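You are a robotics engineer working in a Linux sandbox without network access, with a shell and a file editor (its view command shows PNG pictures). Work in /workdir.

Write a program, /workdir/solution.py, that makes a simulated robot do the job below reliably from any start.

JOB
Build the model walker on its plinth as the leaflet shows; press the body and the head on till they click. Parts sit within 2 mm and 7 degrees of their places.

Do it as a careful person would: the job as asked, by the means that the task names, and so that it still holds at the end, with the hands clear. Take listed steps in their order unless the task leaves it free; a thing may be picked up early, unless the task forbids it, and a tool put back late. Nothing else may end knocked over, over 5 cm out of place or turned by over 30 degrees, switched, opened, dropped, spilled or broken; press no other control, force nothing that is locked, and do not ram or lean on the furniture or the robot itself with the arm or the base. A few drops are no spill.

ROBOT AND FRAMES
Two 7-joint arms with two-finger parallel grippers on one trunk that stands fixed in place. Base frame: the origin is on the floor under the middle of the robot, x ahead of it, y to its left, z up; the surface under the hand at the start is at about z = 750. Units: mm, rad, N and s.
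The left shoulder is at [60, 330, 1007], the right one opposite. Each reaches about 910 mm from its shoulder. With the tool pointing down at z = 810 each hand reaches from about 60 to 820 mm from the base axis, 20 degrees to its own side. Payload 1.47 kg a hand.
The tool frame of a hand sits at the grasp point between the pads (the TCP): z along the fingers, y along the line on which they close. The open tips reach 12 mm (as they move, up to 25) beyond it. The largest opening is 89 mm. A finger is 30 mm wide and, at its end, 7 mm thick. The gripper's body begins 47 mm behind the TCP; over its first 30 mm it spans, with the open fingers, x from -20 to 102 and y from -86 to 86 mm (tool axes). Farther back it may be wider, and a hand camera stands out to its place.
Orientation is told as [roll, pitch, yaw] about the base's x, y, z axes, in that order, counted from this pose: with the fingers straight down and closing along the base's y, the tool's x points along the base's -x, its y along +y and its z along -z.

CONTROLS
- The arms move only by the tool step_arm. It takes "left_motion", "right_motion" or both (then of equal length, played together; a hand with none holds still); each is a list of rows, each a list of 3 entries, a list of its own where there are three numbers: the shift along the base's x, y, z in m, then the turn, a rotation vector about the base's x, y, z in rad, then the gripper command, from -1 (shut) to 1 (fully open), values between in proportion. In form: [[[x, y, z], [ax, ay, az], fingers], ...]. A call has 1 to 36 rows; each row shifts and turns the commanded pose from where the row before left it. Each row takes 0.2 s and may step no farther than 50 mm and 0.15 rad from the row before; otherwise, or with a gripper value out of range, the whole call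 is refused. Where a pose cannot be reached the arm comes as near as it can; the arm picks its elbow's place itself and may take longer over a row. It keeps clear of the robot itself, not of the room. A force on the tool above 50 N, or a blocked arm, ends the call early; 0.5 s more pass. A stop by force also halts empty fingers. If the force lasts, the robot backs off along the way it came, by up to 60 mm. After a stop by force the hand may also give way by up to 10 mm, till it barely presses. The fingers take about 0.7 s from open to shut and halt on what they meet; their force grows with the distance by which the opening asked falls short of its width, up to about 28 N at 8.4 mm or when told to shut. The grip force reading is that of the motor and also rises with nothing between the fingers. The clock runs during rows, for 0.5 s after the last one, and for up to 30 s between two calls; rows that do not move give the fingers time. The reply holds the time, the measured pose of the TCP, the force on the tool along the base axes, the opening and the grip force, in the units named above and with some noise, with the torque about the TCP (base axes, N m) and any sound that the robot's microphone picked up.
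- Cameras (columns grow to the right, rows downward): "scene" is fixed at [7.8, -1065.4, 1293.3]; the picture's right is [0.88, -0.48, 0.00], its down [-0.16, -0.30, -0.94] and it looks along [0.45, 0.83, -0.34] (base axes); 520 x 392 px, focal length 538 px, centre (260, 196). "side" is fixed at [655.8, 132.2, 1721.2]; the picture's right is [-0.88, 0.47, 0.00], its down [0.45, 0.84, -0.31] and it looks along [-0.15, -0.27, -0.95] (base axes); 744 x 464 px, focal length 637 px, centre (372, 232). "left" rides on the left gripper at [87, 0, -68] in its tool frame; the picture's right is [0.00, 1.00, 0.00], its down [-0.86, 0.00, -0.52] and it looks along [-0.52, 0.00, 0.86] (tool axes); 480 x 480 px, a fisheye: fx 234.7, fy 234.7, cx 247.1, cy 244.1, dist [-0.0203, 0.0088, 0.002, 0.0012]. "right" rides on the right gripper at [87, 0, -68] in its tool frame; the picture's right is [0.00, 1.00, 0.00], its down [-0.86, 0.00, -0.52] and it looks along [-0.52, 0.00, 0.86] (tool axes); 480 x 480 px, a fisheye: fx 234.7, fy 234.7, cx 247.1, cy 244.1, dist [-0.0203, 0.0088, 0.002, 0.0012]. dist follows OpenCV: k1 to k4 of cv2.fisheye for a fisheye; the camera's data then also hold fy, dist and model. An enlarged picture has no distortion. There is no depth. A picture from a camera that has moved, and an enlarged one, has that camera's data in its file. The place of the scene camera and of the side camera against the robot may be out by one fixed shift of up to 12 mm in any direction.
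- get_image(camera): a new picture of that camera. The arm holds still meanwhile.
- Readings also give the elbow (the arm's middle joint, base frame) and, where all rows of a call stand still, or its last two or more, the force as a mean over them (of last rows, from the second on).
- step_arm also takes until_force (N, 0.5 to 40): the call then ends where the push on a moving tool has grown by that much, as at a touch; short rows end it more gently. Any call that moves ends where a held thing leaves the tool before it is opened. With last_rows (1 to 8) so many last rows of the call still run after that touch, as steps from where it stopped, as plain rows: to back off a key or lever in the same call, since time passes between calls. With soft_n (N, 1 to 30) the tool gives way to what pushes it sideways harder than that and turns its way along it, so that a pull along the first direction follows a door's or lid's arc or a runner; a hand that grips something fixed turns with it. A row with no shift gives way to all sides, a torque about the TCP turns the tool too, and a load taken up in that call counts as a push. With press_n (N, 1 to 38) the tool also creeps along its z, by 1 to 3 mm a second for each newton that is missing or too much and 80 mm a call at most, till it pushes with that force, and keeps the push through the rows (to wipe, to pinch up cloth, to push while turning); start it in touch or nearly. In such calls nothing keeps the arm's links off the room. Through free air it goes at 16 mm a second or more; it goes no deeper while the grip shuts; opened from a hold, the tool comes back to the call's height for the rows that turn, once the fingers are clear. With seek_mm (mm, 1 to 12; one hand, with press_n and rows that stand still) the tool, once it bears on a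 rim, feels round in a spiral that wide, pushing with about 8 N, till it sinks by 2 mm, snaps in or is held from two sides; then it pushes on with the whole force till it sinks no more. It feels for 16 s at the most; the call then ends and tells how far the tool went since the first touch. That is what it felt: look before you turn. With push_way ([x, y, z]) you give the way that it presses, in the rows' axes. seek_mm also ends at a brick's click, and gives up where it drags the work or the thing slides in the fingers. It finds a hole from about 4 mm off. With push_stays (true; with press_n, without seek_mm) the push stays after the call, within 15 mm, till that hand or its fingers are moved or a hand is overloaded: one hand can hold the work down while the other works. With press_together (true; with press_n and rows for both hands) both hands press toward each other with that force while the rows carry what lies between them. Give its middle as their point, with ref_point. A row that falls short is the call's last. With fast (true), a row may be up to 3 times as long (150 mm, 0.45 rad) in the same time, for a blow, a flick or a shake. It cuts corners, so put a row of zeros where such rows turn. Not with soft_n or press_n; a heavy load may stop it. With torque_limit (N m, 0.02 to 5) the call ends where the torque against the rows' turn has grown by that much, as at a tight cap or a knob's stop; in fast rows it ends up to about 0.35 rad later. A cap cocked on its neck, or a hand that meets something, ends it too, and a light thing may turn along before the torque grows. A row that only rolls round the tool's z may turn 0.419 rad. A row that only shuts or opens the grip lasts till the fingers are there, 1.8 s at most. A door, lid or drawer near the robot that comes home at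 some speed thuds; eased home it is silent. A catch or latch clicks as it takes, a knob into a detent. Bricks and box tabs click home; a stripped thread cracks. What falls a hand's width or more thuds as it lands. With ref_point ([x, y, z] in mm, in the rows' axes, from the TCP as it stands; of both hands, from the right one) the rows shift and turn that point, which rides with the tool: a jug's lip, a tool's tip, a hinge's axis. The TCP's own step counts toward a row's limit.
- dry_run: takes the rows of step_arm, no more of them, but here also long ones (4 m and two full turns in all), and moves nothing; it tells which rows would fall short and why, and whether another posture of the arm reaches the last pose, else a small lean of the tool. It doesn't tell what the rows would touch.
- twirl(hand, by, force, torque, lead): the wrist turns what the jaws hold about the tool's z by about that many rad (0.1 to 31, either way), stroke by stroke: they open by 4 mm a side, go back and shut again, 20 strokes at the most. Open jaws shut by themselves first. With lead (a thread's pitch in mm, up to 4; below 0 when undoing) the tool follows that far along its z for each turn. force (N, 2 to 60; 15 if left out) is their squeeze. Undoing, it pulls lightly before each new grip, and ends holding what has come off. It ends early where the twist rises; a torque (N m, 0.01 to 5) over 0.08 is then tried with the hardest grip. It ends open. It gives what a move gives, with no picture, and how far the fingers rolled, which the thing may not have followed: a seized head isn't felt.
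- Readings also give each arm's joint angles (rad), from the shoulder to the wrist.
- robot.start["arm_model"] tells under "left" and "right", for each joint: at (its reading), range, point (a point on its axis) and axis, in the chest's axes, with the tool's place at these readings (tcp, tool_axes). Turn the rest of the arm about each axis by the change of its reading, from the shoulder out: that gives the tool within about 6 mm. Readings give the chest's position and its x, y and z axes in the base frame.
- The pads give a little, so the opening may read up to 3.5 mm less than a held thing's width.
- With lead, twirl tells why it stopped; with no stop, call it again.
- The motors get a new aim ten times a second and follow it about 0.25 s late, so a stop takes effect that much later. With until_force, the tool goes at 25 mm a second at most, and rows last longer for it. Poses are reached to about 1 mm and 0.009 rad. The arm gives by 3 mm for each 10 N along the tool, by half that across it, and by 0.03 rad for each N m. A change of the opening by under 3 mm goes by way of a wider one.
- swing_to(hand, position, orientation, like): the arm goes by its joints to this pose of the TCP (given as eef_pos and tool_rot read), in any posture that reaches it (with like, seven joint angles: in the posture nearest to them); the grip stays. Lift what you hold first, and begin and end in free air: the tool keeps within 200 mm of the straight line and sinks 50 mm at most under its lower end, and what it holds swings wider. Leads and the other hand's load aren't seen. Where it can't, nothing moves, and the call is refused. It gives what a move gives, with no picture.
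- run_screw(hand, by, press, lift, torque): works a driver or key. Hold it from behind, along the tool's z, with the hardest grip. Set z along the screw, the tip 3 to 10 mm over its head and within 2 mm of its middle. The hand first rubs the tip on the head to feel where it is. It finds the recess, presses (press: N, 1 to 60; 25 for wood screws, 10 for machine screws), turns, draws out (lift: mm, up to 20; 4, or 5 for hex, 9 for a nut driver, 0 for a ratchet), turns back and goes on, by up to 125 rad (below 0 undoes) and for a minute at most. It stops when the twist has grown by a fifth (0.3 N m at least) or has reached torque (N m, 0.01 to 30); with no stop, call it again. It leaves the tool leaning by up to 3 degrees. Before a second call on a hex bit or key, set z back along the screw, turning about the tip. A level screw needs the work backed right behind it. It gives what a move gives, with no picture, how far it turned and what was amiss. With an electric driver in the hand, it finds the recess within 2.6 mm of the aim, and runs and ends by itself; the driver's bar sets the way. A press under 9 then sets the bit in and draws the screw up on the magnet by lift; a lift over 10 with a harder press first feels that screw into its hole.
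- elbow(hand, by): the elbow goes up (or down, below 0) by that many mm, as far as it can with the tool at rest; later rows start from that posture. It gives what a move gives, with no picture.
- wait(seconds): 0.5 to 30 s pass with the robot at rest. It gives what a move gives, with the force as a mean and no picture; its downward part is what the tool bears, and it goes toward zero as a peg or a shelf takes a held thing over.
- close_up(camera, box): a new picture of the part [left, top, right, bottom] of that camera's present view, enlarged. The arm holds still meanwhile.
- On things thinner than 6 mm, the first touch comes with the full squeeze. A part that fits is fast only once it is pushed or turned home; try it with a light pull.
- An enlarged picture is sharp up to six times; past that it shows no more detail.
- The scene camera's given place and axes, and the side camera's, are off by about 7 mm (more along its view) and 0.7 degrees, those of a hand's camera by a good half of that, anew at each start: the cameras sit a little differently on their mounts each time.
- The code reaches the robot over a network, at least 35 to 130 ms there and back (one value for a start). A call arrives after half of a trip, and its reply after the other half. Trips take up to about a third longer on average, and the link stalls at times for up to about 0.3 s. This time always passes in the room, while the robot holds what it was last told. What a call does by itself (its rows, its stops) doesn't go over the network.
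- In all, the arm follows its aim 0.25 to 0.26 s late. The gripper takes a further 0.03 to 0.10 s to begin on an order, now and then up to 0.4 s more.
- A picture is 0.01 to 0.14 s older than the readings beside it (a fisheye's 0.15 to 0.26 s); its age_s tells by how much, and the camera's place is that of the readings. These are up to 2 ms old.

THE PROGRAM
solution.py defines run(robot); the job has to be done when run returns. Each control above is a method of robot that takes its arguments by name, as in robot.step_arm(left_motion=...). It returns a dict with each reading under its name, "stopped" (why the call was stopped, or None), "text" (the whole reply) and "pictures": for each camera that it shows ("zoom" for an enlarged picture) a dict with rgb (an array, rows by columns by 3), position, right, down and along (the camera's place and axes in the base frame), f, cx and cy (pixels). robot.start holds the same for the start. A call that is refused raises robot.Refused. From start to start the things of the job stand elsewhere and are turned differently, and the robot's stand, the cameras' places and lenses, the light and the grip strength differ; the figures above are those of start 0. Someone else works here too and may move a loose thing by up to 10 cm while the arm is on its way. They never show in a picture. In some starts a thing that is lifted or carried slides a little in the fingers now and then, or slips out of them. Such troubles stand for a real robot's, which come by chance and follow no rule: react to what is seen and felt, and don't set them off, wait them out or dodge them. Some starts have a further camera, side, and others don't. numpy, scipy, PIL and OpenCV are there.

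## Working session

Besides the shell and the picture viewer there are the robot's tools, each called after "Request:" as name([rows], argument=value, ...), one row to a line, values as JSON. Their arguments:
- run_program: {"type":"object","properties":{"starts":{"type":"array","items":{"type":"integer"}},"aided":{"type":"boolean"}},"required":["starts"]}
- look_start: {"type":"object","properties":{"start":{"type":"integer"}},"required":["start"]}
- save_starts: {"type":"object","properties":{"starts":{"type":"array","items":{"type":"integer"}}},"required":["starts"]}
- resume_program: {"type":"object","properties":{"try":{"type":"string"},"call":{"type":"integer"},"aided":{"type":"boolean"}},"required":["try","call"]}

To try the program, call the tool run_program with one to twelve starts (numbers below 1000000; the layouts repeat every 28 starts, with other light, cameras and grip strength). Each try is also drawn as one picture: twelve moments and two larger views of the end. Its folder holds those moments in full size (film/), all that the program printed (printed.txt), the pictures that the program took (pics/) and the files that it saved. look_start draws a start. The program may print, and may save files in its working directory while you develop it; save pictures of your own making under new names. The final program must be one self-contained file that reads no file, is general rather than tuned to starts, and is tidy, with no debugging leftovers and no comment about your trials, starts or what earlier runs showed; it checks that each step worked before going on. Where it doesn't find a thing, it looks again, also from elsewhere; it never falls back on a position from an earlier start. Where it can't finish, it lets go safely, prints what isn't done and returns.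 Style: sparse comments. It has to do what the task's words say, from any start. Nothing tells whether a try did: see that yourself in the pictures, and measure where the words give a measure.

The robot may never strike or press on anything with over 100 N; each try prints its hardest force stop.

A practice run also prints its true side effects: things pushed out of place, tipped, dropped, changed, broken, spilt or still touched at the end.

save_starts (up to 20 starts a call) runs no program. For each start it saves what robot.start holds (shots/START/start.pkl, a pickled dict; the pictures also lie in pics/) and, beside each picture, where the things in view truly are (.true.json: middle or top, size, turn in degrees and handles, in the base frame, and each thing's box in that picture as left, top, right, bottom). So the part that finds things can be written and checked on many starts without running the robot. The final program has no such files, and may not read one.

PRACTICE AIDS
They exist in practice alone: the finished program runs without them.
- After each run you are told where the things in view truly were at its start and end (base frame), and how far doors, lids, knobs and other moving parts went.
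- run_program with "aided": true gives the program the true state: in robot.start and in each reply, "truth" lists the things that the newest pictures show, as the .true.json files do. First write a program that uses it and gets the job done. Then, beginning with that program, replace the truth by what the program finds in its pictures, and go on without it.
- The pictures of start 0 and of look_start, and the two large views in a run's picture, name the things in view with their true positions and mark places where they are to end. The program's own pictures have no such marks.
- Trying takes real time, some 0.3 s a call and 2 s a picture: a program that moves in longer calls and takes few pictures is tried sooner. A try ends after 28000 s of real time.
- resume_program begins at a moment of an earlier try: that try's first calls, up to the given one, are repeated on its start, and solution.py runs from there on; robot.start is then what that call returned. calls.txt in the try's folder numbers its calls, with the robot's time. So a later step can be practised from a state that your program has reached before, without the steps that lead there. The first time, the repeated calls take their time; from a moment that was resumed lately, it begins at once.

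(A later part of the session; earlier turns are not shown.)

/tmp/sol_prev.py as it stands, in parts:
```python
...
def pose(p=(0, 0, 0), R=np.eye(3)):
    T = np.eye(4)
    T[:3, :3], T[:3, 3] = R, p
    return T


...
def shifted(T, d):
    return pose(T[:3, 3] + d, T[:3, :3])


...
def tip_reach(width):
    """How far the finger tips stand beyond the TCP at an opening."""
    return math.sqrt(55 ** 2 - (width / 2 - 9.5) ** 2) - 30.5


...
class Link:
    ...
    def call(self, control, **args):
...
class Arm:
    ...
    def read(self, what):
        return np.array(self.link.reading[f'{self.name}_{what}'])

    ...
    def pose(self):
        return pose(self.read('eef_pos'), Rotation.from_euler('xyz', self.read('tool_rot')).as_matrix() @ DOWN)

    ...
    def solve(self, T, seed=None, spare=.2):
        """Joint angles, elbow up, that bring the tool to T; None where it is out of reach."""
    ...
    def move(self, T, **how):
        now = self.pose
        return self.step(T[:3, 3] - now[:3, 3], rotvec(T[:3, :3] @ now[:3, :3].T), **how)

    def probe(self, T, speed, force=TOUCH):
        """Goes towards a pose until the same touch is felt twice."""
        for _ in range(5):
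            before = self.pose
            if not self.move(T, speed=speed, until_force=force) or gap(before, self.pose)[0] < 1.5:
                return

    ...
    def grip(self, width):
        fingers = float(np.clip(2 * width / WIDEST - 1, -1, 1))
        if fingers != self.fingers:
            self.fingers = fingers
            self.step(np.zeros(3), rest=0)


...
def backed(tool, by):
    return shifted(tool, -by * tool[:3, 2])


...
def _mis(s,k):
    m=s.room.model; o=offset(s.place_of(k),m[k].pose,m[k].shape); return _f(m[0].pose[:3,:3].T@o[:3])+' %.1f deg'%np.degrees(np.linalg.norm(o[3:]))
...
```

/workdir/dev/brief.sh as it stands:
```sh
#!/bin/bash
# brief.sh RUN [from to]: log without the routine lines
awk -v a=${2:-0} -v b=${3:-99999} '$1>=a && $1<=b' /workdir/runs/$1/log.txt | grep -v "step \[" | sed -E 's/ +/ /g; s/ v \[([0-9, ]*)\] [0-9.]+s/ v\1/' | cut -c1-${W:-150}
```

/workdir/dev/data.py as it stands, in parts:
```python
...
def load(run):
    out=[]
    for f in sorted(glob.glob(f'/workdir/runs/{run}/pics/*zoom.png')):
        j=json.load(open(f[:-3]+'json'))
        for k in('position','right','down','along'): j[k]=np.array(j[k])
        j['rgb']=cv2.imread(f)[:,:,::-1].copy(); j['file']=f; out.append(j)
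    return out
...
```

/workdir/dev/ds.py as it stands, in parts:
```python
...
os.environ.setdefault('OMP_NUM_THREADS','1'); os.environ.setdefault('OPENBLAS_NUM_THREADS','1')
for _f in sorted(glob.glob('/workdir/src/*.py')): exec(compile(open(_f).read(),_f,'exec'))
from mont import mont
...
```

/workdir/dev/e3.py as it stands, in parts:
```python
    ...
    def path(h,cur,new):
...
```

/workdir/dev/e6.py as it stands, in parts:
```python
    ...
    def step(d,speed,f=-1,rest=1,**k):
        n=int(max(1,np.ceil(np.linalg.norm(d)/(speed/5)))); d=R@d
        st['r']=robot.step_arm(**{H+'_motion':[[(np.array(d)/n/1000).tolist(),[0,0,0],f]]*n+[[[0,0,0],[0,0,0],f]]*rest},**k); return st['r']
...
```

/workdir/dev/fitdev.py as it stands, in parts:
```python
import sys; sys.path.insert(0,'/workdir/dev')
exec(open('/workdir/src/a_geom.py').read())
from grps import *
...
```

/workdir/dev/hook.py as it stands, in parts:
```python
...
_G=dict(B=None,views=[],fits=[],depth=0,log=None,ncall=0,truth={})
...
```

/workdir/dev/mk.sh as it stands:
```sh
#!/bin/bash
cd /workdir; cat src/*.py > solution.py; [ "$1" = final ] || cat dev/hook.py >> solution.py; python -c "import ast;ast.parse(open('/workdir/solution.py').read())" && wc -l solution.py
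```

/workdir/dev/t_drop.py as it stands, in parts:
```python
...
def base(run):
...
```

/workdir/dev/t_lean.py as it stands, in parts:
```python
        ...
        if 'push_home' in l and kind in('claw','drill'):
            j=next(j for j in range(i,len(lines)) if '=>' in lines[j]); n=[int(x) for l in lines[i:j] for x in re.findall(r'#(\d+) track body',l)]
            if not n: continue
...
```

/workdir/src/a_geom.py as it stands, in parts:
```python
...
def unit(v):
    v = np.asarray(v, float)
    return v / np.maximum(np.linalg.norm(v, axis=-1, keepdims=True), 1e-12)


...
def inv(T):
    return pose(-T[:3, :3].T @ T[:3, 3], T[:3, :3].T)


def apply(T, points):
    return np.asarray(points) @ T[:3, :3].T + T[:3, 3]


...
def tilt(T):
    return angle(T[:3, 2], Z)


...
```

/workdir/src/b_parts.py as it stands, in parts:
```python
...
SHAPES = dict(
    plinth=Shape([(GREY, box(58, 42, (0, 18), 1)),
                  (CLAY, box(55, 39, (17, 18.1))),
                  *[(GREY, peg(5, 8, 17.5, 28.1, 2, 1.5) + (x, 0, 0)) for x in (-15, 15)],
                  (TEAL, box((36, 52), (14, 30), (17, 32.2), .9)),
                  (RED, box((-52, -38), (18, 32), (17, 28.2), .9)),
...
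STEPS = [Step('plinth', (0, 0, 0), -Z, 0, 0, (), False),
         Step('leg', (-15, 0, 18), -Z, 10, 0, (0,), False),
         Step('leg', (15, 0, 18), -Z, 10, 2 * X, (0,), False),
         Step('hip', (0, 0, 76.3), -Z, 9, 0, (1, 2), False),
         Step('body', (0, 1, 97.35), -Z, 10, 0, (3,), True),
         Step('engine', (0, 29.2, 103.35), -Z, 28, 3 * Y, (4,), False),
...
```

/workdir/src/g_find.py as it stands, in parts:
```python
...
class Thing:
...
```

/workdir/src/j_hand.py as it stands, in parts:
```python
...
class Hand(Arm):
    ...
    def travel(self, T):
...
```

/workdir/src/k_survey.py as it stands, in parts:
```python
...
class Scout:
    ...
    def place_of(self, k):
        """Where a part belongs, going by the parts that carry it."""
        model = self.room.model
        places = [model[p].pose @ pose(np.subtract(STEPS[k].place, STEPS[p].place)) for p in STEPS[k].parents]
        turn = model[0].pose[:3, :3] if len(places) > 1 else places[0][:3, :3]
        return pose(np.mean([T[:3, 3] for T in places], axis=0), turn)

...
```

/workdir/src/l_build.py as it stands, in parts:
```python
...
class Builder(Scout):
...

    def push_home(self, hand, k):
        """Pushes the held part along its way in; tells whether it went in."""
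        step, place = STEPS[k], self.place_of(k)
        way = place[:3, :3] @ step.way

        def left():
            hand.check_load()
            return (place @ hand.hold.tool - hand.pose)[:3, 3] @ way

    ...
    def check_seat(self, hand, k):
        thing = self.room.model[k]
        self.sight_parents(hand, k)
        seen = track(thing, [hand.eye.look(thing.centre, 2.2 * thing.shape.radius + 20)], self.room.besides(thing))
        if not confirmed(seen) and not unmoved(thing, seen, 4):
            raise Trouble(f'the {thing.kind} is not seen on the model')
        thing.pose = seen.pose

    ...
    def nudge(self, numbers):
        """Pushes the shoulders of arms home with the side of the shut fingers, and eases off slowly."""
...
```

```bash
cd /workdir && python - <<'E'
import pickle,numpy as np
D=pickle.load(open('runs/027_start76/dev.pkl','rb'))
eyes={}
for f in D['fits'][:121]: eyes.update(f['eyes'])
T=[f['T'] for f in D['fits'][:121] if f['kind']=='plinth'][-1]
print(T.round(3)); print(eyes.keys())
pickle.dump(dict(eyes=eyes,plinth=T,n=9),open('dev/res76.pkl','wb'))
E
cat > dev/e7.py <<'E'

def run(robot):
    _G['log']=open('log.txt','w')
    def raw(d,speed,f=-1,rest=1,**k):
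        n=int(max(1,np.ceil(np.linalg.norm(d)/(speed/5))))
        return robot.step_arm(left_motion=[[(np.array(d)/n/1000).tolist(),[0,0,0],f]]*n+[[[0,0,0],[0,0,0],f]]*rest,**k)
    raw([0,0,-13],8,until_force=5); z0=raw([0,0,-6.5],8,until_force=5)['left_eef_pos'][2]
    r=raw([0,0,-11.7],6,until_force=20); raw([0,0,11.7-(z0-r['left_eef_pos'][2])],10); raw([0,0,0],10,f=-.23,rest=0); raw([0,0,70],30,f=-.23)
    D=_pk.load(open('/workdir/dev/res76.pkl','rb')); P={h:robot.get_image(camera=h) for h in('left','right')}
    robot.start.update({k:v for k,v in P['right'].items() if k!='pictures'}); robot.start['pictures']={h:P[h]['pictures'][h] for h in P}
    B=Builder(robot); room=B.room
    for h in B.hands: h.eye.error,h.eye.zoom,h.eye.doubt,h.eye.balance=D['eyes'][h.name]
    B.hands[0].fingers=-.23
    room.model={k:Thing(STEPS[k].kind,D['plinth']@pose(STEPS[k].place)) for k in range(9)}; B.clicked={4,8}
    b,l,room.bare,_=_pk.load(open('/workdir/dev/cache/b_027_start76.pkl','rb')); room.board,room.leaflet=Thing('board',b),Thing('leaflet',l); room.table=b[2,3]; room.fixtures=[room.board,Thing('stand',l)]
    R=D['plinth'][:3,:3]
    def show(tag=''):
        t=robot.get_image(camera='scene')['truth']; T={x['name']:x for x in (t if isinstance(t,list) else t['things'])}; b=T['walker body']; f=lambda v:','.join('%.0f'%x for x in v)
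        print(tag,'%.0f'%B.link.reading['t'],'B t%d'%b['tilt'],*['%s %s t%d'%(k[0],f((np.array(T[k]['centre'])-b['centre'])@R),T[k]['tilt']) for k in('claw arm','drill arm') if k in T])
    def mis(hand):
        out=[]
        for k in ARMS:
            B.check_seat(hand,k); out.append(_mis(B,k))
        print('%.0f'%B.link.reading['t'],*out)
    try: exec(open('/workdir/dev/e7_code.py').read(),dict(globals(),**locals()))
    except Exception: print(_tb.format_exc()[-700:])
E
cat > dev/e7_code.py <<'E'
B.nudge(ARMS)
hand=min(B.hands,key=lambda h:np.linalg.norm(h.pose[:3,3]-room.model[8].centre))
for s in (0,3,4,5,8,10,15,20):
    if s: B.link.call('wait',seconds=s)
    mis(hand)
show()
E
cd dev && python - <<'E'
import sys; sys.argv=['x']
exec(open('/workdir/dev/t_drop.py').read().split("if __name__=='__main__':\n    out")[0])
B,T=base('027_start76'); print(T[:3,3])
E
cd .. && dev/mk.sh && cat dev/e7.py >> solution.py
```

```text
[[ 8.20000e-01  5.72000e-01  0.00000e+00  4.03893e+02]
 [-5.72000e-01  8.20000e-01 -1.00000e-03  4.40070e+01]
 [-1.00000e-03  1.00000e-03  1.00000e+00  7.49490e+02]
 [ 0.00000e+00  0.00000e+00  0.00000e+00  1.00000e+00]]
dict_keys(['left', 'right'])
[403.66792131  43.20982999 749.71948684]
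2192 solution.py
```

Request:
resume_program(try="027_start76", call=342, aided=true)

```text
start 76: the program ran to its end; ended at 656 s after 67 calls; force stops 0; side effects: none; picture: runs/030_start76/film.png
truly, at the start (base frame, mm): display plinth middle [484.0, 44.0, 775.0], turned -35.0 degrees; walker leg middle [476.0, -73.0, 792.0], turned -153.0 degrees; walker leg middle [436.0, -244.0, 783.0], turned 50.0 degrees; walker hip block middle [498.0, -183.0, 774.0], turned -128.0 degrees; engine pack middle [598.0, 175.0, 782.0], turned 173.0 degrees; claw arm middle [730.0, 176.0, 784.0], turned 31.0 degrees; drill arm middle [676.0, -117.0, 784.0], turned 23.0 degrees; walker body middle [623.0, 62.0, 785.0], turned 114.0 degrees; walker head middle [724.0, 120.0, 769.0], turned 5.0 degrees; cream project board middle [605.0, -29.0, 754.0], turned -93.0 degrees
truly, at the end (base frame, mm): display plinth middle [404.0, 44.0, 766.0], turned -35.0 degrees; walker leg middle [389.0, 48.0, 801.0], turned -35.0 degrees; walker leg middle [413.0, 31.0, 801.0], turned -35.0 degrees; walker hip block middle [403.0, 42.0, 841.0], turned -35.0 degrees; engine pack middle [421.0, 68.0, 876.0], turned -35.0 degrees; claw arm middle [373.0, 51.0, 862.0], turned -35.0 degrees; drill arm middle [422.0, 15.0, 862.0], turned -33.0 degrees; walker body middle [405.0, 44.0, 873.0], turned -35.0 degrees; walker head middle [405.0, 44.0, 902.0], turned -35.0 degrees; cream project board middle [605.0, -29.0, 754.0], turned -93.0 degrees
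579 [-1.2 0.3 -1.5] 3.1 deg [2.7 0.6 -1.5] 5.7 deg
584 [-1.2 0.4 -1.4] 3.0 deg [2.7 0.5 -1.7] 5.7 deg
590 [-1.2 0.4 -1.5] 3.0 deg [2.8 0.6 -1.5] 5.7 deg
596 [-1.1 0.4 -1.5] 3.0 deg [2.8 0.5 -1.7] 5.7 deg
605 [-1.2 0.3 -1.4] 3.0 deg [2.8 0.5 -1.8] 5.8 deg
617 [-1.1 0.4 -1.6] 3.0 deg [2.7 0.5 -1.5] 5.7 deg
633 [-1.2 0.3 -1.5] 3.1 deg [2.7 0.4 -1.7] 5.7 deg
655 [-1.1 0.4 -1.6] 3.0 deg [2.8 0.5 -1.6] 5.8 deg
 655 B t0 c -30,-13,-11 t3 d 31,-14,-11 t5
```

```bash
cd /workdir && grep "step \[" runs/030_start76/log.txt | cut -c1-170; cat > dev/e7_code.py <<'E'
hand=B.hands[0]; model=room.model
Rr=rot(Z*0)@DOWN
def setup(k):
    way=R@STEPS[k].way
    best=None
    for yaw in (0,math.pi):
        Q=rot(Z*yaw)@DOWN; tool=B.place_of(k)@pose(35*Z-24*STEPS[k].way)@pose(-tip_reach(6)*Q[:,2],Q)
        if hand.solve(tool) is not None: best=tool
    return way,best
way,tool=setup(7)
hand.travel(backed(shifted(tool,-34*-way),80)); hand.grip(40); mis(hand); hand.grip(6)
way,tool=setup(7); beside=shifted(tool,-12*way)
hand.move(backed(beside,60)); hand.probe(beside,25)
for d in (-4,-2,0,2,4,6):
    hand.move(shifted(tool,d*way),speed=6,rest=3); show('%d %.1f F%.1f'%(d,(hand.pose-tool)[:3,3]@way,hand.read('wrist_force')@way))
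    if d==2: 
        v=robot.close_up(camera='left',box=[170,170,330,330])
for d in (4,2,0,-2,-4):
    hand.move(shifted(tool,d*way),speed=5,rest=3); show('%d %.1f F%.1f'%(d,(hand.pose-tool)[:3,3]@way,hand.read('wrist_force')@way))
hand.move(shifted(backed(hand.pose,60),-8*way)); hand.move(backed(shifted(tool,-34*-way),80)); hand.grip(40); mis(hand)
E
sed -i "s/print(tag,'%.0f'%B.link.reading\['t'\],'B t%d'%b\['tilt'\]/print(tag,'%.0f'%B.link.reading['t'],'B %s t%d'%(f((np.array(b['centre'])-D['plinth'][:3,3])@R),b['tilt'])/" dev/e7.py; dev/mk.sh && cat dev/e7.py >> solution.py
```

```text
  563 c7      step [-0.5 0.4 -59.5] uf 5 -> [347.1 84.2 896.3] F [0.2 -0.1 0.0] op 5.8  
  566 c8      step [12.0 -8.4 -0.4] uf 4 -> [359.2 76.2 895.9] F [-1.3 0.5 0.9] op 5.8  
  575 c12     step [-1.6 -1.4 -59.8] uf 5 -> [458.9 3.2 896.8] F [0.1 2.0 0.6] op 5.8  
2192 solution.py
```

Request:
resume_program(try="027_start76", call=342, aided=true)

```text
start 76: the program ran to its end; ended at 585 s after 47 calls; force stops 0; side effects: none; picture: runs/031_start76/film.png
truly, at the start (base frame, mm): display plinth middle [484.0, 44.0, 775.0], turned -35.0 degrees; walker leg middle [476.0, -73.0, 792.0], turned -153.0 degrees; walker leg middle [436.0, -244.0, 783.0], turned 50.0 degrees; walker hip block middle [498.0, -183.0, 774.0], turned -128.0 degrees; engine pack middle [598.0, 175.0, 782.0], turned 173.0 degrees; claw arm middle [730.0, 176.0, 784.0], turned 31.0 degrees; drill arm middle [676.0, -117.0, 784.0], turned 23.0 degrees; walker body middle [623.0, 62.0, 785.0], turned 114.0 degrees; walker head middle [724.0, 120.0, 769.0], turned 5.0 degrees; cream project board middle [605.0, -29.0, 754.0], turned -93.0 degrees
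truly, at the end (base frame, mm): display plinth middle [404.0, 44.0, 766.0], turned -35.0 degrees; walker leg middle [389.0, 49.0, 801.0], turned -35.0 degrees; walker leg middle [413.0, 31.0, 801.0], turned -35.0 degrees; walker hip block middle [402.0, 43.0, 841.0], turned -35.0 degrees; engine pack middle [421.0, 68.0, 876.0], turned -35.0 degrees; claw arm middle [372.0, 51.0, 862.0], turned -35.0 degrees; drill arm middle [420.0, 17.0, 862.0], turned -35.0 degrees; walker body middle [404.0, 45.0, 873.0], turned -35.0 degrees; walker head middle [404.0, 45.0, 902.0], turned -35.0 degrees; cream project board middle [605.0, -29.0, 754.0], turned -93.0 degrees
552 [-1.2 0.5 -0.7] 4.1 deg [2.6 1.1 -2.6] 4.4 deg
-4 -4.9 F0.4 562 B 0,2,124 t0 c -30,-13,-11 t4 d 31,-15,-11 t5
-2 -1.4 F-0.0 564 B 0,2,124 t0 c -30,-13,-11 t5 d 30,-15,-11 t3
0 0.1 F0.9 566 B 0,2,124 t0 c -30,-13,-11 t5 d 28,-14,-11 t0
2 1.2 F-0.0 567 B -1,1,124 t0 c -30,-13,-11 t5 d 28,-14,-10 t0
4 4.5 F-0.4 569 B -4,1,125 t2 c -30,-13,-12 t6 d 29,-14,-10 t2
6 5.7 F-0.3 571 B -6,1,125 t2 c -29,-13,-12 t7 d 29,-14,-9 t2
4 4.8 F-0.4 572 B -4,1,125 t2 c -30,-13,-12 t7 d 29,-14,-10 t2
2 1.4 F-0.6 574 B -1,1,124 t0 c -30,-13,-11 t5 d 28,-14,-11 t0
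0 0.6 F0.1 576 B -1,1,124 t0 c -30,-13,-11 t5 d 29,-14,-11 t1
-2 -2.8 F0.3 578 B -1,1,124 t0 c -30,-13,-11 t5 d 29,-14,-11 t3
-4 -3.5 F-0.3 580 B -1,1,124 t0 c -30,-13,-11 t5 d 29,-14,-11 t3
584 [-1.6 0.3 -0.9] 4.7 deg [0.8 0.2 -1.5] 2.6 deg
```

```bash
cd /workdir && sed -n '93,98p' runs/027_start73/log.txt | cut -c1-190; sed -n '26,32p' runs/027_start75/log.txt | cut -c1-190;  sed -n '103,111p' runs/027_start76/log.txt | cut -c1-190; grep -B5 "did not close" runs/026_start68/log.txt | cut -c1-190
```

```text
  270 c150      => [0.1 -0.1 -0.9] 0.1 deg
  270 c150  attach 3 hip
  270 c150    grasp left hip w49.0 slant 0 tip [-0 -1 8] flaw 0.43
  280 c154      #49 track hip [614 42 776] ag 90/72  moved 1.3/0.4 err [0.6 0.4 1.8] yaw 0.0 tilt 0.3/0 v [68] 0.1s
  284 c156      step [-0.0 -1.9 -37.1] uf 5 -> [614.8 42.8 791.4] F [0.0 0.3 -0.1] op 58.7  
  289 c159      TROUBLE the fingers did not close on the hip as planned
   62 c59     #20 recog none v [44, 43] 2.6s
   62 c59     #21 recog drill [603 -442 775] ag 68/64  riv [] err [-0.5 -0.2 0.3] yaw -0.5 tilt 87.2/88 v [33, 32] 1.5s
   62 c59     => missing [] built [0]
   62 c59   grasp right plinth w16.0 slant 0 tip [0 -0 20] flaw 0.82
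  149 c63     #22 track plinth [607 -153 775] ag 86/92  moved 0.3/0.0 err [-0.0 0.2 0.1] yaw -0.6 tilt 0.1/0 v [45] 0.1s
  153 c65     step [0.5 -0.5 -35.3] uf 5 -> [607.6 -154.1 804.7] F [0.1 -0.7 -0.3] op 25.3  
  157 c68     TROUBLE the fingers did not close on the plinth as planned
  278 c162      #56 track leg [413 30 801] ag 82/73  moved 0.5/0.5 err [0.2 -1.6 -0.4] yaw 0.1 tilt 0.3/0 v [64] 0.1s
  278 c163      #57 track hip [403 42 841] ag 71/81  moved 0.3/0.7 err [0.5 -1.4 -0.4] yaw -0.1 tilt 0.1/0 v [65] 0.1s
  278 c163      => [-0.2 -0.1 -0.1] 0.3 deg
  278 c163  attach 4 body
  278 c163    grasp left body w50.1 slant 0 tip [-0 -1 23] flaw 0.34
  290 c167      #58 track body [608 58 775] ag -76/3 DOUBT moved 17.9/3.5 err [43.5 9.2 -9.6] yaw -0.1 tilt 2.3/0 v [66] 0.5s
  296 c169      #59 recog none v [67, 66] 0.3s
  296 c169      TROUBLE the body is not where it was
  296 c169  survey 
  402 c251      => [-1.6 -0.0 -0.9] 3.7 deg
  402 c251  attach 7 drill
  402 c251    grasp right drill w24.0 slant 0 tip [12 0 22] flaw 0.67
  411 c255      #75 track drill [467 -237 773] ag 83/76  moved 3.8/0.3 err [48.0 -18.9 -1.8] yaw -0.1 tilt 0.5/0 v [95] 0.2s
  415 c257      step [-0.2 0.1 -36.4] uf 5 -> [479.0 -256.1 793.6] F [-0.6 0.3 0.6] op 33.7  
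  419 c260      TROUBLE the fingers did not close on the drill as planned
```

```bash
cd /workdir && dev/brief.sh 027_start73 289 330 | grep -E "hip" | head -5;  dev/brief.sh 027_start75 157 200 | grep -E "plinth|=> True" | head -8; sed -n '56,68p' runs/027_start75/calls.txt | tr '\n' ';'; for d in runs/027_start*; do tail -1 $d/log.txt; done
```

```text
 289 c159 TROUBLE the fingers did not close on the hip as planned
 296 c167 #53 track hip [521 -49 842] ag -87/10 DOUBT moved 13.4/12.6 err [-118.8 -154.5 68.1] yaw 38.4 tilt 12.0/0 v72, 71
 296 c169 #54 recog hip [641 106 775] ag 84/69 riv [582] err [1.3 0.9 0.8] yaw -0.2 tilt 0.4/0 v73, 74
 296 c169 attach 3 hip
 296 c169 grasp left hip w49.0 slant 0 tip [-0 -1 8] flaw 0.43
 157 c68 TROUBLE the fingers did not close on the plinth as planned
 164 c75 #23 track plinth [619 -161 774] ag -81/1 DOUBT moved 14.2/6.9 err [-55.4 51.3 -1.3] yaw -6.2 tilt 6.7/0 v49, 48
 164 c77 #24 recog plinth [674 -213 775] ag 85/87 riv [] err [-0.4 -0.7 -0.4] yaw 0.0 tilt 0.2/0 v51, 50
 164 c77 #25 track plinth [674 -213 775] ag 85/87 moved 0.0/0.0 err [-0.4 -0.7 -0.5] yaw 0.0 tilt 0.2/0 v51, 50
 164 c77 => True 
 164 c77 grasp right plinth w16.0 slant 0 tip [0 -0 20] flaw 0.82
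 178 c81 #26 track plinth [674 -212 775] ag 86/90 moved 0.4/0.1 err [-0.4 -0.4 -0.1] yaw -0.0 tilt 0.1/0 v52
 183 c84 => True op 16.2
56 129.4 s close_up;57 131.7 s close_up;58 134.5 s close_up;59 134.6 s close_up;60 143.6 s swing_to;61 144.9 s step_arm;62 149.0 s swing_to;63 149.1 s close_up;64 150.6 s step_arm;65 153.0 s step_arm;66 154.2 s step_arm;67 155.4 s step_arm;68 157.4 s step_arm;  554 c366  end cpu 102
  552 c335  end cpu 94
  850 c514  end cpu 234
  650 c406  end cpu 114
  647 c401  end cpu 139
  772 c478  end cpu 184
```

```bash
cd /workdir
cat > dev/e6.json <<'E'
{"hand":"left","code":"show('snap')\nstep([0,0,6.9],10);show('ease')\nstep([0,0,0],10,f=-.23,rest=0);show('open')\nstep([0,0,36],30,f=-.23);show('back')"}
E
cp dev/e6.py solution.py
```

```text
(no output)
```

Request:
resume_program(try="027_start76", call=345, aided=true)

```text
start 76: the program ran to its end; ended at 548 s after 8 calls; force stops 0; side effects: none; picture: runs/032_start76/film.png
truly, at the start (base frame, mm): display plinth middle [484.0, 44.0, 775.0], turned -35.0 degrees; walker leg middle [476.0, -73.0, 792.0], turned -153.0 degrees; walker leg middle [436.0, -244.0, 783.0], turned 50.0 degrees; walker hip block middle [498.0, -183.0, 774.0], turned -128.0 degrees; engine pack middle [598.0, 175.0, 782.0], turned 173.0 degrees; claw arm middle [730.0, 176.0, 784.0], turned 31.0 degrees; drill arm middle [676.0, -117.0, 784.0], turned 23.0 degrees; walker body middle [623.0, 62.0, 785.0], turned 114.0 degrees; walker head middle [724.0, 120.0, 769.0], turned 5.0 degrees; cream project board middle [605.0, -29.0, 754.0], turned -93.0 degrees
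truly, at the end (base frame, mm): display plinth middle [404.0, 44.0, 766.0], turned -35.0 degrees; walker leg middle [389.0, 48.0, 801.0], turned -35.0 degrees; walker leg middle [413.0, 31.0, 801.0], turned -35.0 degrees; walker hip block middle [403.0, 42.0, 841.0], turned -35.0 degrees; engine pack middle [421.0, 68.0, 876.0], turned -35.0 degrees; claw arm middle [372.0, 51.0, 862.0], turned -35.0 degrees; drill arm middle [447.0, -11.0, 780.0], turned 133.0 degrees; walker body middle [404.0, 45.0, 873.0], turned -35.0 degrees; walker head middle [404.0, 45.0, 902.0], turned -35.0 degrees; cream project board middle [605.0, -29.0, 754.0], turned -93.0 degrees
snap 1.3,0.2,154.9 F -3,-0,11 snap B 1,2,107 t1 c -30,-13,-11 t4 y0 d 66,-22,-93 t105 y168
ease -0.3,0.0,154.8 F 0,-1,-0  B 0,1,107 t1 c -31,-13,-11 t5 y0 d 67,-22,-93 t105 y168
open -0.3,0.0,155.7 F -0,-0,0  B -1,1,107 t0 c -30,-13,-11 t5 y0 d 67,-21,-93 t105 y168
back 1.1,-0.3,191.2 F 0,0,-0  B -1,1,107 t0 c -30,-13,-11 t5 y0 d 67,-21,-93 t105 y168
```

```bash
cd /workdir && cat > dev/e6.json <<'E'
{"hand":"left","code":"show('before')\nz0=z();step([0,0,-11.7],6,until_force=20);show('press')\nstep([0,0,11.7-(z0-z())],10);show('ease')\nstep([0,0,0],10,f=-.23,rest=0);show('open')\nstep([0,0,36],30,f=-.23);show('back')"}
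E
```

```text
(no output)
```

Request:
resume_program(try="027_start76", call=344, aided=true)

```text
start 76: the program ran to its end; ended at 548 s after 10 calls; force stops 0; side effects: none; picture: runs/033_start76/film.png
truly, at the start (base frame, mm): display plinth middle [484.0, 44.0, 775.0], turned -35.0 degrees; walker leg middle [476.0, -73.0, 792.0], turned -153.0 degrees; walker leg middle [436.0, -244.0, 783.0], turned 50.0 degrees; walker hip block middle [498.0, -183.0, 774.0], turned -128.0 degrees; engine pack middle [598.0, 175.0, 782.0], turned 173.0 degrees; claw arm middle [730.0, 176.0, 784.0], turned 31.0 degrees; drill arm middle [676.0, -117.0, 784.0], turned 23.0 degrees; walker body middle [623.0, 62.0, 785.0], turned 114.0 degrees; walker head middle [724.0, 120.0, 769.0], turned 5.0 degrees; cream project board middle [605.0, -29.0, 754.0], turned -93.0 degrees
truly, at the end (base frame, mm): display plinth middle [404.0, 44.0, 766.0], turned -35.0 degrees; walker leg middle [389.0, 48.0, 801.0], turned -35.0 degrees; walker leg middle [413.0, 31.0, 802.0], turned -35.0 degrees; walker hip block middle [403.0, 43.0, 841.0], turned -35.0 degrees; engine pack middle [421.0, 68.0, 876.0], turned -35.0 degrees; claw arm middle [372.0, 51.0, 862.0], turned -35.0 degrees; drill arm middle [447.0, -11.0, 780.0], turned 133.0 degrees; walker body middle [404.0, 45.0, 873.0], turned -35.0 degrees; walker head middle [404.0, 45.0, 902.0], turned -35.0 degrees; cream project board middle [605.0, -29.0, 754.0], turned -93.0 degrees
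before 0.5,-0.2,159.4 F -1,1,0  B 0,1,107 t1 c -30,-13,-11 t5 y0 d 67,-22,-93 t105 y168
press 1.2,-0.3,154.6 F -2,-1,11 snap B 2,1,107 t1 c -31,-13,-11 t4 y0 d 65,-22,-93 t105 y168
ease -0.3,0.0,155.0 F 0,-0,0  B -0,2,107 t1 c -30,-14,-11 t5 y0 d 67,-23,-93 t105 y168
open -0.6,0.1,155.8 F -1,1,0  B -1,1,107 t0 c -30,-13,-11 t5 y0 d 67,-21,-93 t105 y168
back 0.6,-0.5,190.9 F -0,0,0  B -1,1,107 t0 c -30,-13,-11 t5 y0 d 67,-21,-93 t105 y168
```

```bash
cd /workdir && sed -i "s/for k in('claw arm','drill arm') if k in T\])/for k in('walker head','claw arm','drill arm') if k in T])/" dev/e6.py && cp dev/e6.py solution.py && cat > dev/e6.json <<'E'
{"hand":"left","code":"show('0')\nfor i in range(2,10):\n  step([0,0,-1-(i==2)],4,rest=2);show(str(i))"}
E
```

```text
(no output)
```

Request:
resume_program(try="027_start76", call=342, aided=true)

```text
start 76: the program ran to its end; ended at 548 s after 18 calls; force stops 0; side effects: walker head is still touched; picture: runs/034_start76/film.png
truly, at the start (base frame, mm): display plinth middle [484.0, 44.0, 775.0], turned -35.0 degrees; walker leg middle [476.0, -73.0, 792.0], turned -153.0 degrees; walker leg middle [436.0, -244.0, 783.0], turned 50.0 degrees; walker hip block middle [498.0, -183.0, 774.0], turned -128.0 degrees; engine pack middle [598.0, 175.0, 782.0], turned 173.0 degrees; claw arm middle [730.0, 176.0, 784.0], turned 31.0 degrees; drill arm middle [676.0, -117.0, 784.0], turned 23.0 degrees; walker body middle [623.0, 62.0, 785.0], turned 114.0 degrees; walker head middle [724.0, 120.0, 769.0], turned 5.0 degrees; cream project board middle [605.0, -29.0, 754.0], turned -93.0 degrees
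truly, at the end (base frame, mm): display plinth middle [404.0, 44.0, 766.0], turned -35.0 degrees; walker leg middle [389.0, 48.0, 801.0], turned -35.0 degrees; walker leg middle [413.0, 31.0, 801.0], turned -35.0 degrees; walker hip block middle [403.0, 43.0, 842.0], turned -35.0 degrees; engine pack middle [421.0, 69.0, 876.0], turned -35.0 degrees; claw arm middle [372.0, 52.0, 862.0], turned -36.0 degrees; drill arm middle [422.0, 16.0, 862.0], turned -34.0 degrees; walker body middle [404.0, 45.0, 873.0], turned -35.0 degrees; walker head middle [404.0, 45.0, 907.0], turned -35.0 degrees; cream project board middle [605.0, -29.0, 754.0], turned -93.0 degrees
0 -0.3,-0.6,166.8 F -1,1,0  B -1,1,107 t0 w 0,0,40 t1 y0 c -30,-13,-11 t4 y0 d 30,-15,-11 t5 y0
2 -0.3,0.5,165.3 F 0,-1,-0  B -1,1,107 t0 w 0,1,39 t1 y0 c -30,-13,-11 t4 y0 d 30,-15,-11 t5 y0
3 0.0,0.3,164.8 F -0,0,-1  B -1,1,107 t0 w 0,1,39 t1 y0 c -30,-13,-11 t4 y0 d 30,-15,-11 t5 y0
4 -0.6,0.5,163.3 F -0,0,-1  B -1,1,107 t0 w -1,1,37 t1 y0 c -30,-13,-11 t4 y0 d 30,-15,-11 t5 y0
5 -0.5,0.5,162.9 F 0,-1,2  B -1,1,107 t0 w 0,1,37 t1 y0 c -30,-13,-11 t4 y0 d 30,-15,-11 t5 y0
6 -0.4,0.4,162.9 F -0,-0,2  B -1,1,107 t0 w 0,1,36 t1 y0 c -30,-13,-11 t4 y0 d 30,-15,-11 t5 y0
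7 -0.2,-0.1,161.4 F 0,0,4  B -1,1,107 t1 w 0,0,35 t1 y0 c -30,-13,-11 t5 y-1 d 31,-14,-11 t5 y1
8 -0.4,-0.0,161.0 F -0,-1,4  B -1,2,107 t1 w 0,0,35 t0 y0 c -30,-13,-11 t5 y-1 d 31,-15,-11 t5 y1
9 0.0,-0.4,159.9 F -1,-1,4  B -1,1,107 t1 w 0,0,34 t0 y0 c -30,-13,-11 t5 y-1 d 31,-13,-11 t5 y1
```

```bash
cd /workdir && cat > dev/t_bias.py <<'E'
"""aiming error (true minus believed offset from the seat) at each first push, plinth frame; and depth of the first stop"""
import sys,re,pickle,numpy as np,glob,os,collections
exec(''.join(open('/workdir/src/'+f).read() for f in('a_geom.py','b_parts.py')))
NAME={'plinth':'display plinth','leg':'walker leg','hip':'walker hip block','body':'walker body','engine':'engine pack','claw':'claw arm','drill':'drill arm','head':'walker head'}
rows=collections.defaultdict(list)
for d in sys.argv[1:]:
    if not os.path.exists(d+'/dev.pkl'): continue
    D=pickle.load(open(d+'/dev.pkl','rb')); V,F=D['views'],D['fits']; L=open(d+'/log.txt').read().split('\n'); k=None
    for i,l in enumerate(L):
        m=re.search(r'attach (\d)',l)
        if m: k=int(m[1])
        if 'push_home' in l and k in(3,4,5,8):
            ids=[int(x) for l2 in L[i-5:i] for x in re.findall(r'#(\d+) track',l2)]; kind=STEPS[k].kind; p=STEPS[k].parents[0]; pk=STEPS[p].kind
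            own=[j for j in ids if F[j]['kind']==kind]; par=[j for j in ids if F[j]['kind']==pk]
            if not own or not par or k==3: continue
            a,b=F[own[-2] if len(own)>1 and '027' in d else own[-1]],F[par[-1]]
            tr=lambda f,kd:next((np.array(x['centre']) for x in V[f['views'][0]]['truth'] if x['name']==NAME[kd]),None)
            ta,tb=tr(a,kind),tr(b,pk)
            if ta is None or tb is None: continue
            R=b['T'][:3,:3]
            # true seated offset: mean of the later views
            later=[(np.array(x['centre'])-y['centre'])@R for v in V[b['views'][0]+2:] for x in v['truth'] for y in v['truth'] if x['name']==NAME[kind] and y['name']==NAME[pk]]
            if not later: continue
            seat=np.median(later,axis=0) if k!=5 else np.mean(later,0)
            est=(apply(a['T'],SHAPES[kind].centre)-apply(b['T'],SHAPES[pk].centre))@R-(np.add(STEPS[k].place,SHAPES[kind].centre)-np.add(STEPS[p].place,SHAPES[pk].centre))
            err=(ta-tb)@R-np.mean(later,0)-est; cam=(V[a['views'][0]]['tool'][:3,0]@R)[:2]
            zs=[float(x) for l2 in L[i:i+6] for x in re.findall(r'-> \[\S+ \S+ (\S+)\]',l2)]
            rows[kind].append((d[-11:],cam.round(),err.round(1),l.split('push_home')[1],np.round(np.subtract(zs[:2],zs[-1]),1) if zs else '',np.mean(later,0)))
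for kind,r in rows.items():
    print(kind,'mean',np.mean([x[2] for x in r],0).round(2),'sd',np.std([x[2] for x in r],0).round(2),'seat',np.mean([x[5] for x in r],0).round(2))
    if kind in os.environ.get('K','head'):
        for x in r: print('  ',*x[:5])
E
python dev/t_bias.py runs/02[2567]_start*
```

```text
body mean [-0.21 -0.49  0.02] sd [0.43 0.96 0.78] seat [-3.000e-02  3.510e+00  3.188e+01]
engine mean [-0.06 -0.45 -0.25] sd [0.56 0.45 0.43] seat [ 0.11 28.28  3.21]
head mean [-0.03  0.33  0.1 ] sd [0.54 0.68 0.36] seat [-0.   -0.48 29.  ]
   022_start56 [0. 1.] [-0.   0.1  0.1]  [0.1 0.1 11.8] [5.2 4.8]
   022_start59 [0. 1.] [-0.1  1.   0.4]  [0.1 0.2 12.3] [4.7 4.5]
   026_start65 [-0. -1.] [ 0.3 -1.4  0.5]  [-0.2 -0.2 11.6] [5.4 5.1]
   026_start68 [0. 1.] [0.5 0.3 0.1]  [0.1 -0.3 11.8] [5.  4.6]
   026_start69 [0. 1.] [-0.3  0.2 -0.1]  [-0.0 -0.5 13.3] [4.9 4.7]
   026_start70 [-0.  1.] [-0.   0.8  0. ]  [0.3 -0.2 12.4] [4.3 4.3]
   026_start88 [0. 1.] [-0.7  0.5 -0.2]  [0.3 -0.3 11.4] [5.3 5.1]
   027_start71 [ 0. -1.] [-1.1 -0.7 -0.4]  [0.1 -0.5 11.4] [4.9 4.9]
   027_start72 [0. 1.] [ 1.1  0.3 -0.1]  [-0.2 0.1 11.7] [5.4 5.2]
   027_start73 [0. 1.] [-0.3  0.6 -0.2]  [0.4 -0.0 12.0] [5.1 4.9]
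   027_start74 [0. 1.] [ 0.5  0.7 -0.1]  [-0.7 -0.0 11.5] [5.1 4.4]
   027_start75 [-0.  1.] [-0.4  0.6  0.3]  [0.3 0.1 11.7] [5.  4.9]
   027_start76 [-0.  1.] [0.1 1.3 1. ]  [-0.1 -0.2 11.1] [5.7 4.8]
```

```bash
cd /workdir && K="body engine" python dev/t_bias.py runs/02[2567]_start* | cut -c1-70; cat > dev/t_bias2.py <<'E'
"""mean error of fits in the tool's frame (est - true), by kind and by held / not held"""
import sys,re,pickle,numpy as np,glob,os,collections
exec(''.join(open('/workdir/src/'+f).read() for f in('a_geom.py','b_parts.py')))
NAME={'plinth':'display plinth','leg':'walker leg','hip':'walker hip block','body':'walker body','engine':'engine pack','claw':'claw arm','drill':'drill arm','head':'walker head'}
rows=collections.defaultdict(list)
for d in sys.argv[1:]:
    if not os.path.exists(d+'/dev.pkl'): continue
    D=pickle.load(open(d+'/dev.pkl','rb')); V,F=D['views'],D['fits']; per=collections.defaultdict(list)
    for f in F:
        if f['name']!='track' or len(f['views'])!=1 or f['kind'] not in NAME: continue
        v=V[f['views'][0]]; c=apply(f['T'],SHAPES[f['kind']].centre); t=[np.array(x['centre']) for x in v['truth'] if x['name']==NAME[f['kind']]]
        if not t or tilt(f['T'])>.2: continue
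        t=min(t,key=lambda x:np.linalg.norm(x-c)); e=c-t
        if np.linalg.norm(e)>4: continue
        loc=apply(inv(v['tool']),c); ray=unit(loc-(87,0,-68)); e=e@v['tool'][:3,:3]
        up=unit(np.cross(ray,Y)); held=np.linalg.norm(loc)<45 and v['opening']<60 and abs(loc[1])<8
        per[f['kind'],'held' if held else 'free'].append([e[0],e[1],e[2],e@ray,e@up,np.linalg.norm(loc-(87,0,-68))])
    for k,r in per.items(): rows[k].append(np.mean(r,0))
for k in sorted(rows): print(k,len(rows[k]),'x y z | ray up | dist',np.mean(rows[k],0).round(2),'sd',np.std(rows[k],0)[:5].round(2))
E
python dev/t_bias2.py runs/02[567]_start*
```

```text
body mean [-0.21 -0.49  0.02] sd [0.43 0.96 0.78] seat [-3.000e-02  3.
   022_start56 [0. 1.] [ 0.1 -0.6  0.5]  [-0.3 -0.1 14.2] [0.8 0. ]
   022_start59 [0. 1.] [-0.5 -1.  -0.5]  [0.3 -0.3 13.7] [0.]
   026_start61 [0. 1.] [-0.2 -2.4 -0.4]  [-0.2 -0.2 13.7] [0.]
   026_start65 [-0.  1.] [-0.3 -1.4 -0.1]  [0.1 0.5 13.7] [1. 0.]
   026_start68 [-0.  1.] [-0.1 -2.  -2.2]  [0.3 -0.3 13.3] [1.4 0. ]
   026_start69 [0. 1.] [-0.2  0.8  0.3]  [-0.2 -0.5 14.2] [0.8 0. ]
   026_start70 [-1.  0.] [-0.1  0.7  0.2]  [0.1 0.1 14.1] [1.1 0. ]
   026_start88 [0. 1.] [-0.6 -1.1  0.3]  [-0.0 -0.3 13.7] [0. 0.]
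   027_start71 [-0.  1.] [ 0.2 -0.4 -0.1]  [0.1 -0.5 13.7] [0.]
   027_start72 [-1. -0.] [ 0.3  0.3 -0.2]  [0.4 0.2 13.9] [0.]
   027_start73 [0. 1.] [-0.8  0.6  0.3]  [0.2 0.4 14.9] [0. 0.]
   027_start74 [-1.  0.] [-0.7 -0.   1.4]  [0.1 -0.3 14.1] [0.]
   027_start75 [-0.  1.] [-0.8 -0.2 -0. ]  [-0.1 -0.8 13.6] [0.]
   027_start76 [-0.  1.] [ 0.7 -0.1  0.8]  [0.0 0.3 12.6] [0.9 0. ]
engine mean [-0.06 -0.45 -0.25] sd [0.56 0.45 0.43] seat [ 0.11 28.28 
   022_start56 [-0.  1.] [-1.  -0.3 -0.8]  [-0.1 -0.1 32.0] [0.]
   022_start59 [0. 1.] [-0.4 -0.6 -1.2]  [0.2 -0.3 32.0] [0.]
   026_start61 [0. 1.] [-0.9  0.1 -0.4]  [0.1 0.1 32.5] [0. 0.]
   026_start65 [-0.  1.] [ 0.5 -0.5  0. ]  [-0.0 -0.4 31.8] [0.]
   026_start68 [0. 1.] [ 0.7 -0.3 -0.3]  [-0.1 -0.1 32.5] [0. 0.]
   026_start69 [-0. -1.] [-0.6  0.8  0.1]  [0.6 -0.4 32.1] [0.]
   026_start70 [0. 1.] [-0.  -1.2 -0.1]  [-0.0 -0.1 31.7] [0.]
   026_start88 [-0.  1.] [-0.6 -0.4 -0.5]  [0.0 -0.1 32.7] [-0.3  0. ]
   027_start71 [0. 1.] [ 0.5 -0.9 -0.5]  [0.1 0.4 32.5] [0.1 0. ]
   027_start72 [0. 1.] [-0.2 -0.7  0.2]  [0.6 -0.3 32.4] [0. 0.]
   027_start73 [-0.  1.] [ 0.5 -0.5 -0.6]  [-0.4 0.4 31.7] [0.]
   027_start74 [-0.  1.] [ 0.3 -0.6  0.4]  [-0.1 0.2 31.9] [0.]
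   027_start75 [0. 1.] [ 0.6 -0.5 -0.1]  [-0.3 -0.1 31.9] [0.]
   027_start76 [0. 1.] [-0.2 -0.7  0.3]  [0.8 0.3 32.0] [0.]
head mean [-0.03  0.33  0.1 ] sd [0.54 0.68 0.36] seat [-0.   -0.48 29
('body', 'free') 12 x y z | ray up | dist [-5.5000e-01  8.0000e-02  4.9000e-01  7.3000e-01  1.9000e-01  1.7808e+02] sd [0.61 0.4  0.6  0.7  0.47]
('body', 'held') 12 x y z | ray up | dist [-8.0000e-01  5.0000e-02  5.7000e-01  9.8000e-01  1.7000e-01  1.2305e+02] sd [0.75 0.85 0.52 0.74 0.52]
('claw', 'free') 12 x y z | ray up | dist [-4.2000e-01  1.0000e-01  3.6000e-01  5.7000e-01  1.6000e-01  1.5927e+02] sd [0.76 0.56 0.59 0.78 0.58]
('claw', 'held') 1 x y z | ray up | dist [ -1.12   0.36   0.73   1.28   0.38 122.17] sd [0. 0. 0. 0. 0.]
('drill', 'free') 12 x y z | ray up | dist [-5.4000e-01 -3.3000e-01  7.3000e-01  9.3000e-01  2.0000e-02  1.5517e+02] sd [0.64 0.62 0.66 0.79 0.46]
('drill', 'held') 2 x y z | ray up | dist [-0.0000e+00 -2.0000e-02 -3.0000e-01 -2.3000e-01  1.7000e-01  1.1837e+02] sd [0.42 0.11 0.49 0.65 0.01]
('engine', 'free') 12 x y z | ray up | dist [-2.1000e-01 -1.5000e-01 -4.9000e-01 -3.1000e-01  4.2000e-01  1.8351e+02] sd [0.55 0.89 0.77 0.77 0.55]
('engine', 'held') 12 x y z | ray up | dist [-4.6000e-01 -8.0000e-02  9.0000e-02  3.9000e-01  2.3000e-01  1.3007e+02] sd [0.75 0.96 0.67 0.8  0.62]
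('head', 'free') 11 x y z | ray up | dist [-1.1500e+00  6.0000e-02  8.0000e-01  1.2600e+00  6.2000e-01  1.8244e+02] sd [0.63 0.98 0.72 0.77 0.58]
('head', 'held') 11 x y z | ray up | dist [-9.2000e-01 -1.0000e-01  4.4000e-01  9.6000e-01  3.6000e-01  1.2474e+02] sd [0.83 0.93 0.52 0.68 0.71]
('hip', 'free') 12 x y z | ray up | dist [-6.2000e-01  1.7000e-01  4.4000e-01  7.0000e-01  3.3000e-01  1.8062e+02] sd [0.65 0.72 0.81 0.89 0.54]
('hip', 'held') 12 x y z | ray up | dist [ -1.06   0.23   0.47   1.1    0.38 122.16] sd [0.79 0.67 0.63 0.77 0.66]
('leg', 'free') 12 x y z | ray up | dist [-7.1000e-01  7.0000e-02  5.1000e-01  8.1000e-01  3.6000e-01  1.8775e+02] sd [0.5  0.43 0.57 0.6  0.47]
('leg', 'held') 12 x y z | ray up | dist [-5.7000e-01 -2.5000e-01  6.3000e-01  8.8000e-01  1.0000e-02  1.2993e+02] sd [0.61 0.66 0.63 0.6  0.63]
('plinth', 'free') 12 x y z | ray up | dist [ 1.4000e-01 -3.3000e-01 -5.0000e-02 -9.0000e-02 -1.1000e-01  1.9871e+02] sd [0.51 0.67 0.5  0.42 0.57]
('plinth', 'held') 8 x y z | ray up | dist [-1.2000e-01 -2.2000e-01 -2.9000e-01 -1.3000e-01  2.8000e-01  1.2995e+02] sd [0.78 0.51 0.74 0.91 0.56]
```

```bash
cd /workdir && cat > /tmp/c.py <<'E'
cur=np.zeros(2)
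for off in ([0,-1],[0,-1.5],[.7,-1],[-.7,-1],[0,-.5],[0,-2],[1.4,-1],[-1.4,-1],[0,0]):
    step([*(off-cur),0],8,rest=2); cur=np.array(off,float)
    r=step([0,0,-4.5],8,rest=2); a=(np.array(r[H+'_eef_pos'])-p['centre'])@R; f=r[H+'_wrist_force'][2]
    step([0,0,-2.5],8,rest=2); show('%s rim %.1f,%.1f,%.1f F%.0f |'%(off,*a,f))
    step([0,0,7],8,rest=1)
show('end')
E
python -c "
import json;json.dump(dict(hand='left',code=open('/tmp/c.py').read()),open('dev/e6.json','w'))"
```

```text
(no output)
```

Request:
resume_program(try="027_start76", call=342, aided=true)

```text
start 76: the program ran to its end; ended at 591 s after 47 calls; force stops 0; side effects: walker head is still touched; picture: runs/035_start76/film.png
truly, at the start (base frame, mm): display plinth middle [484.0, 44.0, 775.0], turned -35.0 degrees; walker leg middle [476.0, -73.0, 792.0], turned -153.0 degrees; walker leg middle [436.0, -244.0, 783.0], turned 50.0 degrees; walker hip block middle [498.0, -183.0, 774.0], turned -128.0 degrees; engine pack middle [598.0, 175.0, 782.0], turned 173.0 degrees; claw arm middle [730.0, 176.0, 784.0], turned 31.0 degrees; drill arm middle [676.0, -117.0, 784.0], turned 23.0 degrees; walker body middle [623.0, 62.0, 785.0], turned 114.0 degrees; walker head middle [724.0, 120.0, 769.0], turned 5.0 degrees; cream project board middle [605.0, -29.0, 754.0], turned -93.0 degrees
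truly, at the end (base frame, mm): display plinth middle [404.0, 44.0, 766.0], turned -35.0 degrees; walker leg middle [388.0, 48.0, 801.0], turned -35.0 degrees; walker leg middle [413.0, 31.0, 801.0], turned -35.0 degrees; walker hip block middle [403.0, 42.0, 841.0], turned -35.0 degrees; engine pack middle [420.0, 68.0, 876.0], turned -35.0 degrees; claw arm middle [234.0, 100.0, 774.0], turned -50.0 degrees; drill arm middle [444.0, -16.0, 780.0], turned 132.0 degrees; walker body middle [404.0, 45.0, 873.0], turned -35.0 degrees; walker head middle [405.0, 45.0, 914.0], turned -35.0 degrees; cream project board middle [605.0, -29.0, 754.0], turned -93.0 degrees
[0, -1] rim 0.3,-0.9,162.5 F0 | -0.6,-0.5,161.2 F 1,0,2  B -1,1,107 t0 w 0,0,35 t0 y0 c -30,-13,-11 t4 y0 d 31,-14,-11 t5 y0
[0, -1.5] rim -0.6,-1.8,163.6 F1 | -0.5,-1.7,161.4 F 0,0,1  B -1,1,107 t0 w -0,-1,35 t1 y0 c -171,-52,-99 t88 y-15 d 30,-15,-11 t5 y-1
[0.7, -1] rim 0.2,-0.7,163.3 F0 | 1.5,-0.3,161.8 F -0,-0,2  B 1,2,107 t1 w 1,-1,35 t1 y0 c -172,-54,-99 t88 y-15 d 30,-15,-11 t6 y-1
[-0.7, -1] rim -0.4,-0.9,164.0 F-1 | 0.1,-0.8,161.2 F -0,-1,1  B -1,1,107 t0 w 0,0,35 t1 y0 c -171,-52,-99 t88 y-15 d 31,-14,-11 t6 y-1
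[0, -0.5] rim 0.5,-0.7,163.2 F0 | -0.1,-1.3,161.6 F 0,0,2  B -1,1,107 t0 w 1,-1,35 t1 y0 c -171,-52,-99 t88 y-15 d 31,-15,-11 t6 y-1
[0, -2] rim 0.7,-1.7,162.4 F0 | 0.5,-1.0,161.8 F 0,-0,3  B -1,1,107 t1 w 1,-0,35 t1 y0 c -171,-52,-99 t88 y-15 d 31,-15,-11 t6 y-1
[1.4, -1] rim 1.5,-1.5,164.1 F-0 | 1.4,-1.5,161.8 F 0,-1,0  B 1,1,107 t0 w 0,0,36 t1 y0 c -172,-52,-99 t88 y-15 d 66,-27,-93 t105 y167
[-1.4, -1] rim -1.6,-0.5,164.2 F-0 | -1.3,-0.8,161.5 F 1,-0,2  B -1,2,107 t0 w -0,-1,35 t1 y0 c -170,-53,-99 t88 y-15 d 68,-28,-93 t105 y167
[0, 0] rim 0.1,-0.8,163.7 F-0 | -0.0,0.2,162.3 F 1,0,1  B 0,1,107 t1 w -1,1,36 t1 y0 c -172,-53,-99 t88 y-15 d 67,-28,-93 t105 y167
end 0.3,-0.5,167.5 F -0,1,0  B -1,1,107 t0 w 1,1,41 t1 y0 c -171,-52,-99 t88 y-15 d 68,-27,-93 t105 y167
```

```bash
cd /workdir && cat > dev/mkexp.py <<'E'
import json,sys
json.dump(dict(hand='left',code='''
def loose(off,down):
    step([*off,0],8,rest=2); step([0,0,-down],8,rest=2);show('low')
    step([0,0,0],10,f=-.23,rest=0);show('open')
    step([0,0,19],30,f=-.23);step([0,0,0],10,f=-1,rest=0)
    z0=z();step([0,0,-22],6,until_force=20);show('press')
    step([0,0,22-(z0-z())+4],10);step([0,0,20],30);show('back')
'''+sys.argv[1]),open('/workdir/dev/e6.json','w'))
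E
python dev/mkexp.py 'loose([0,0],4)'
```

```text
(no output)
```

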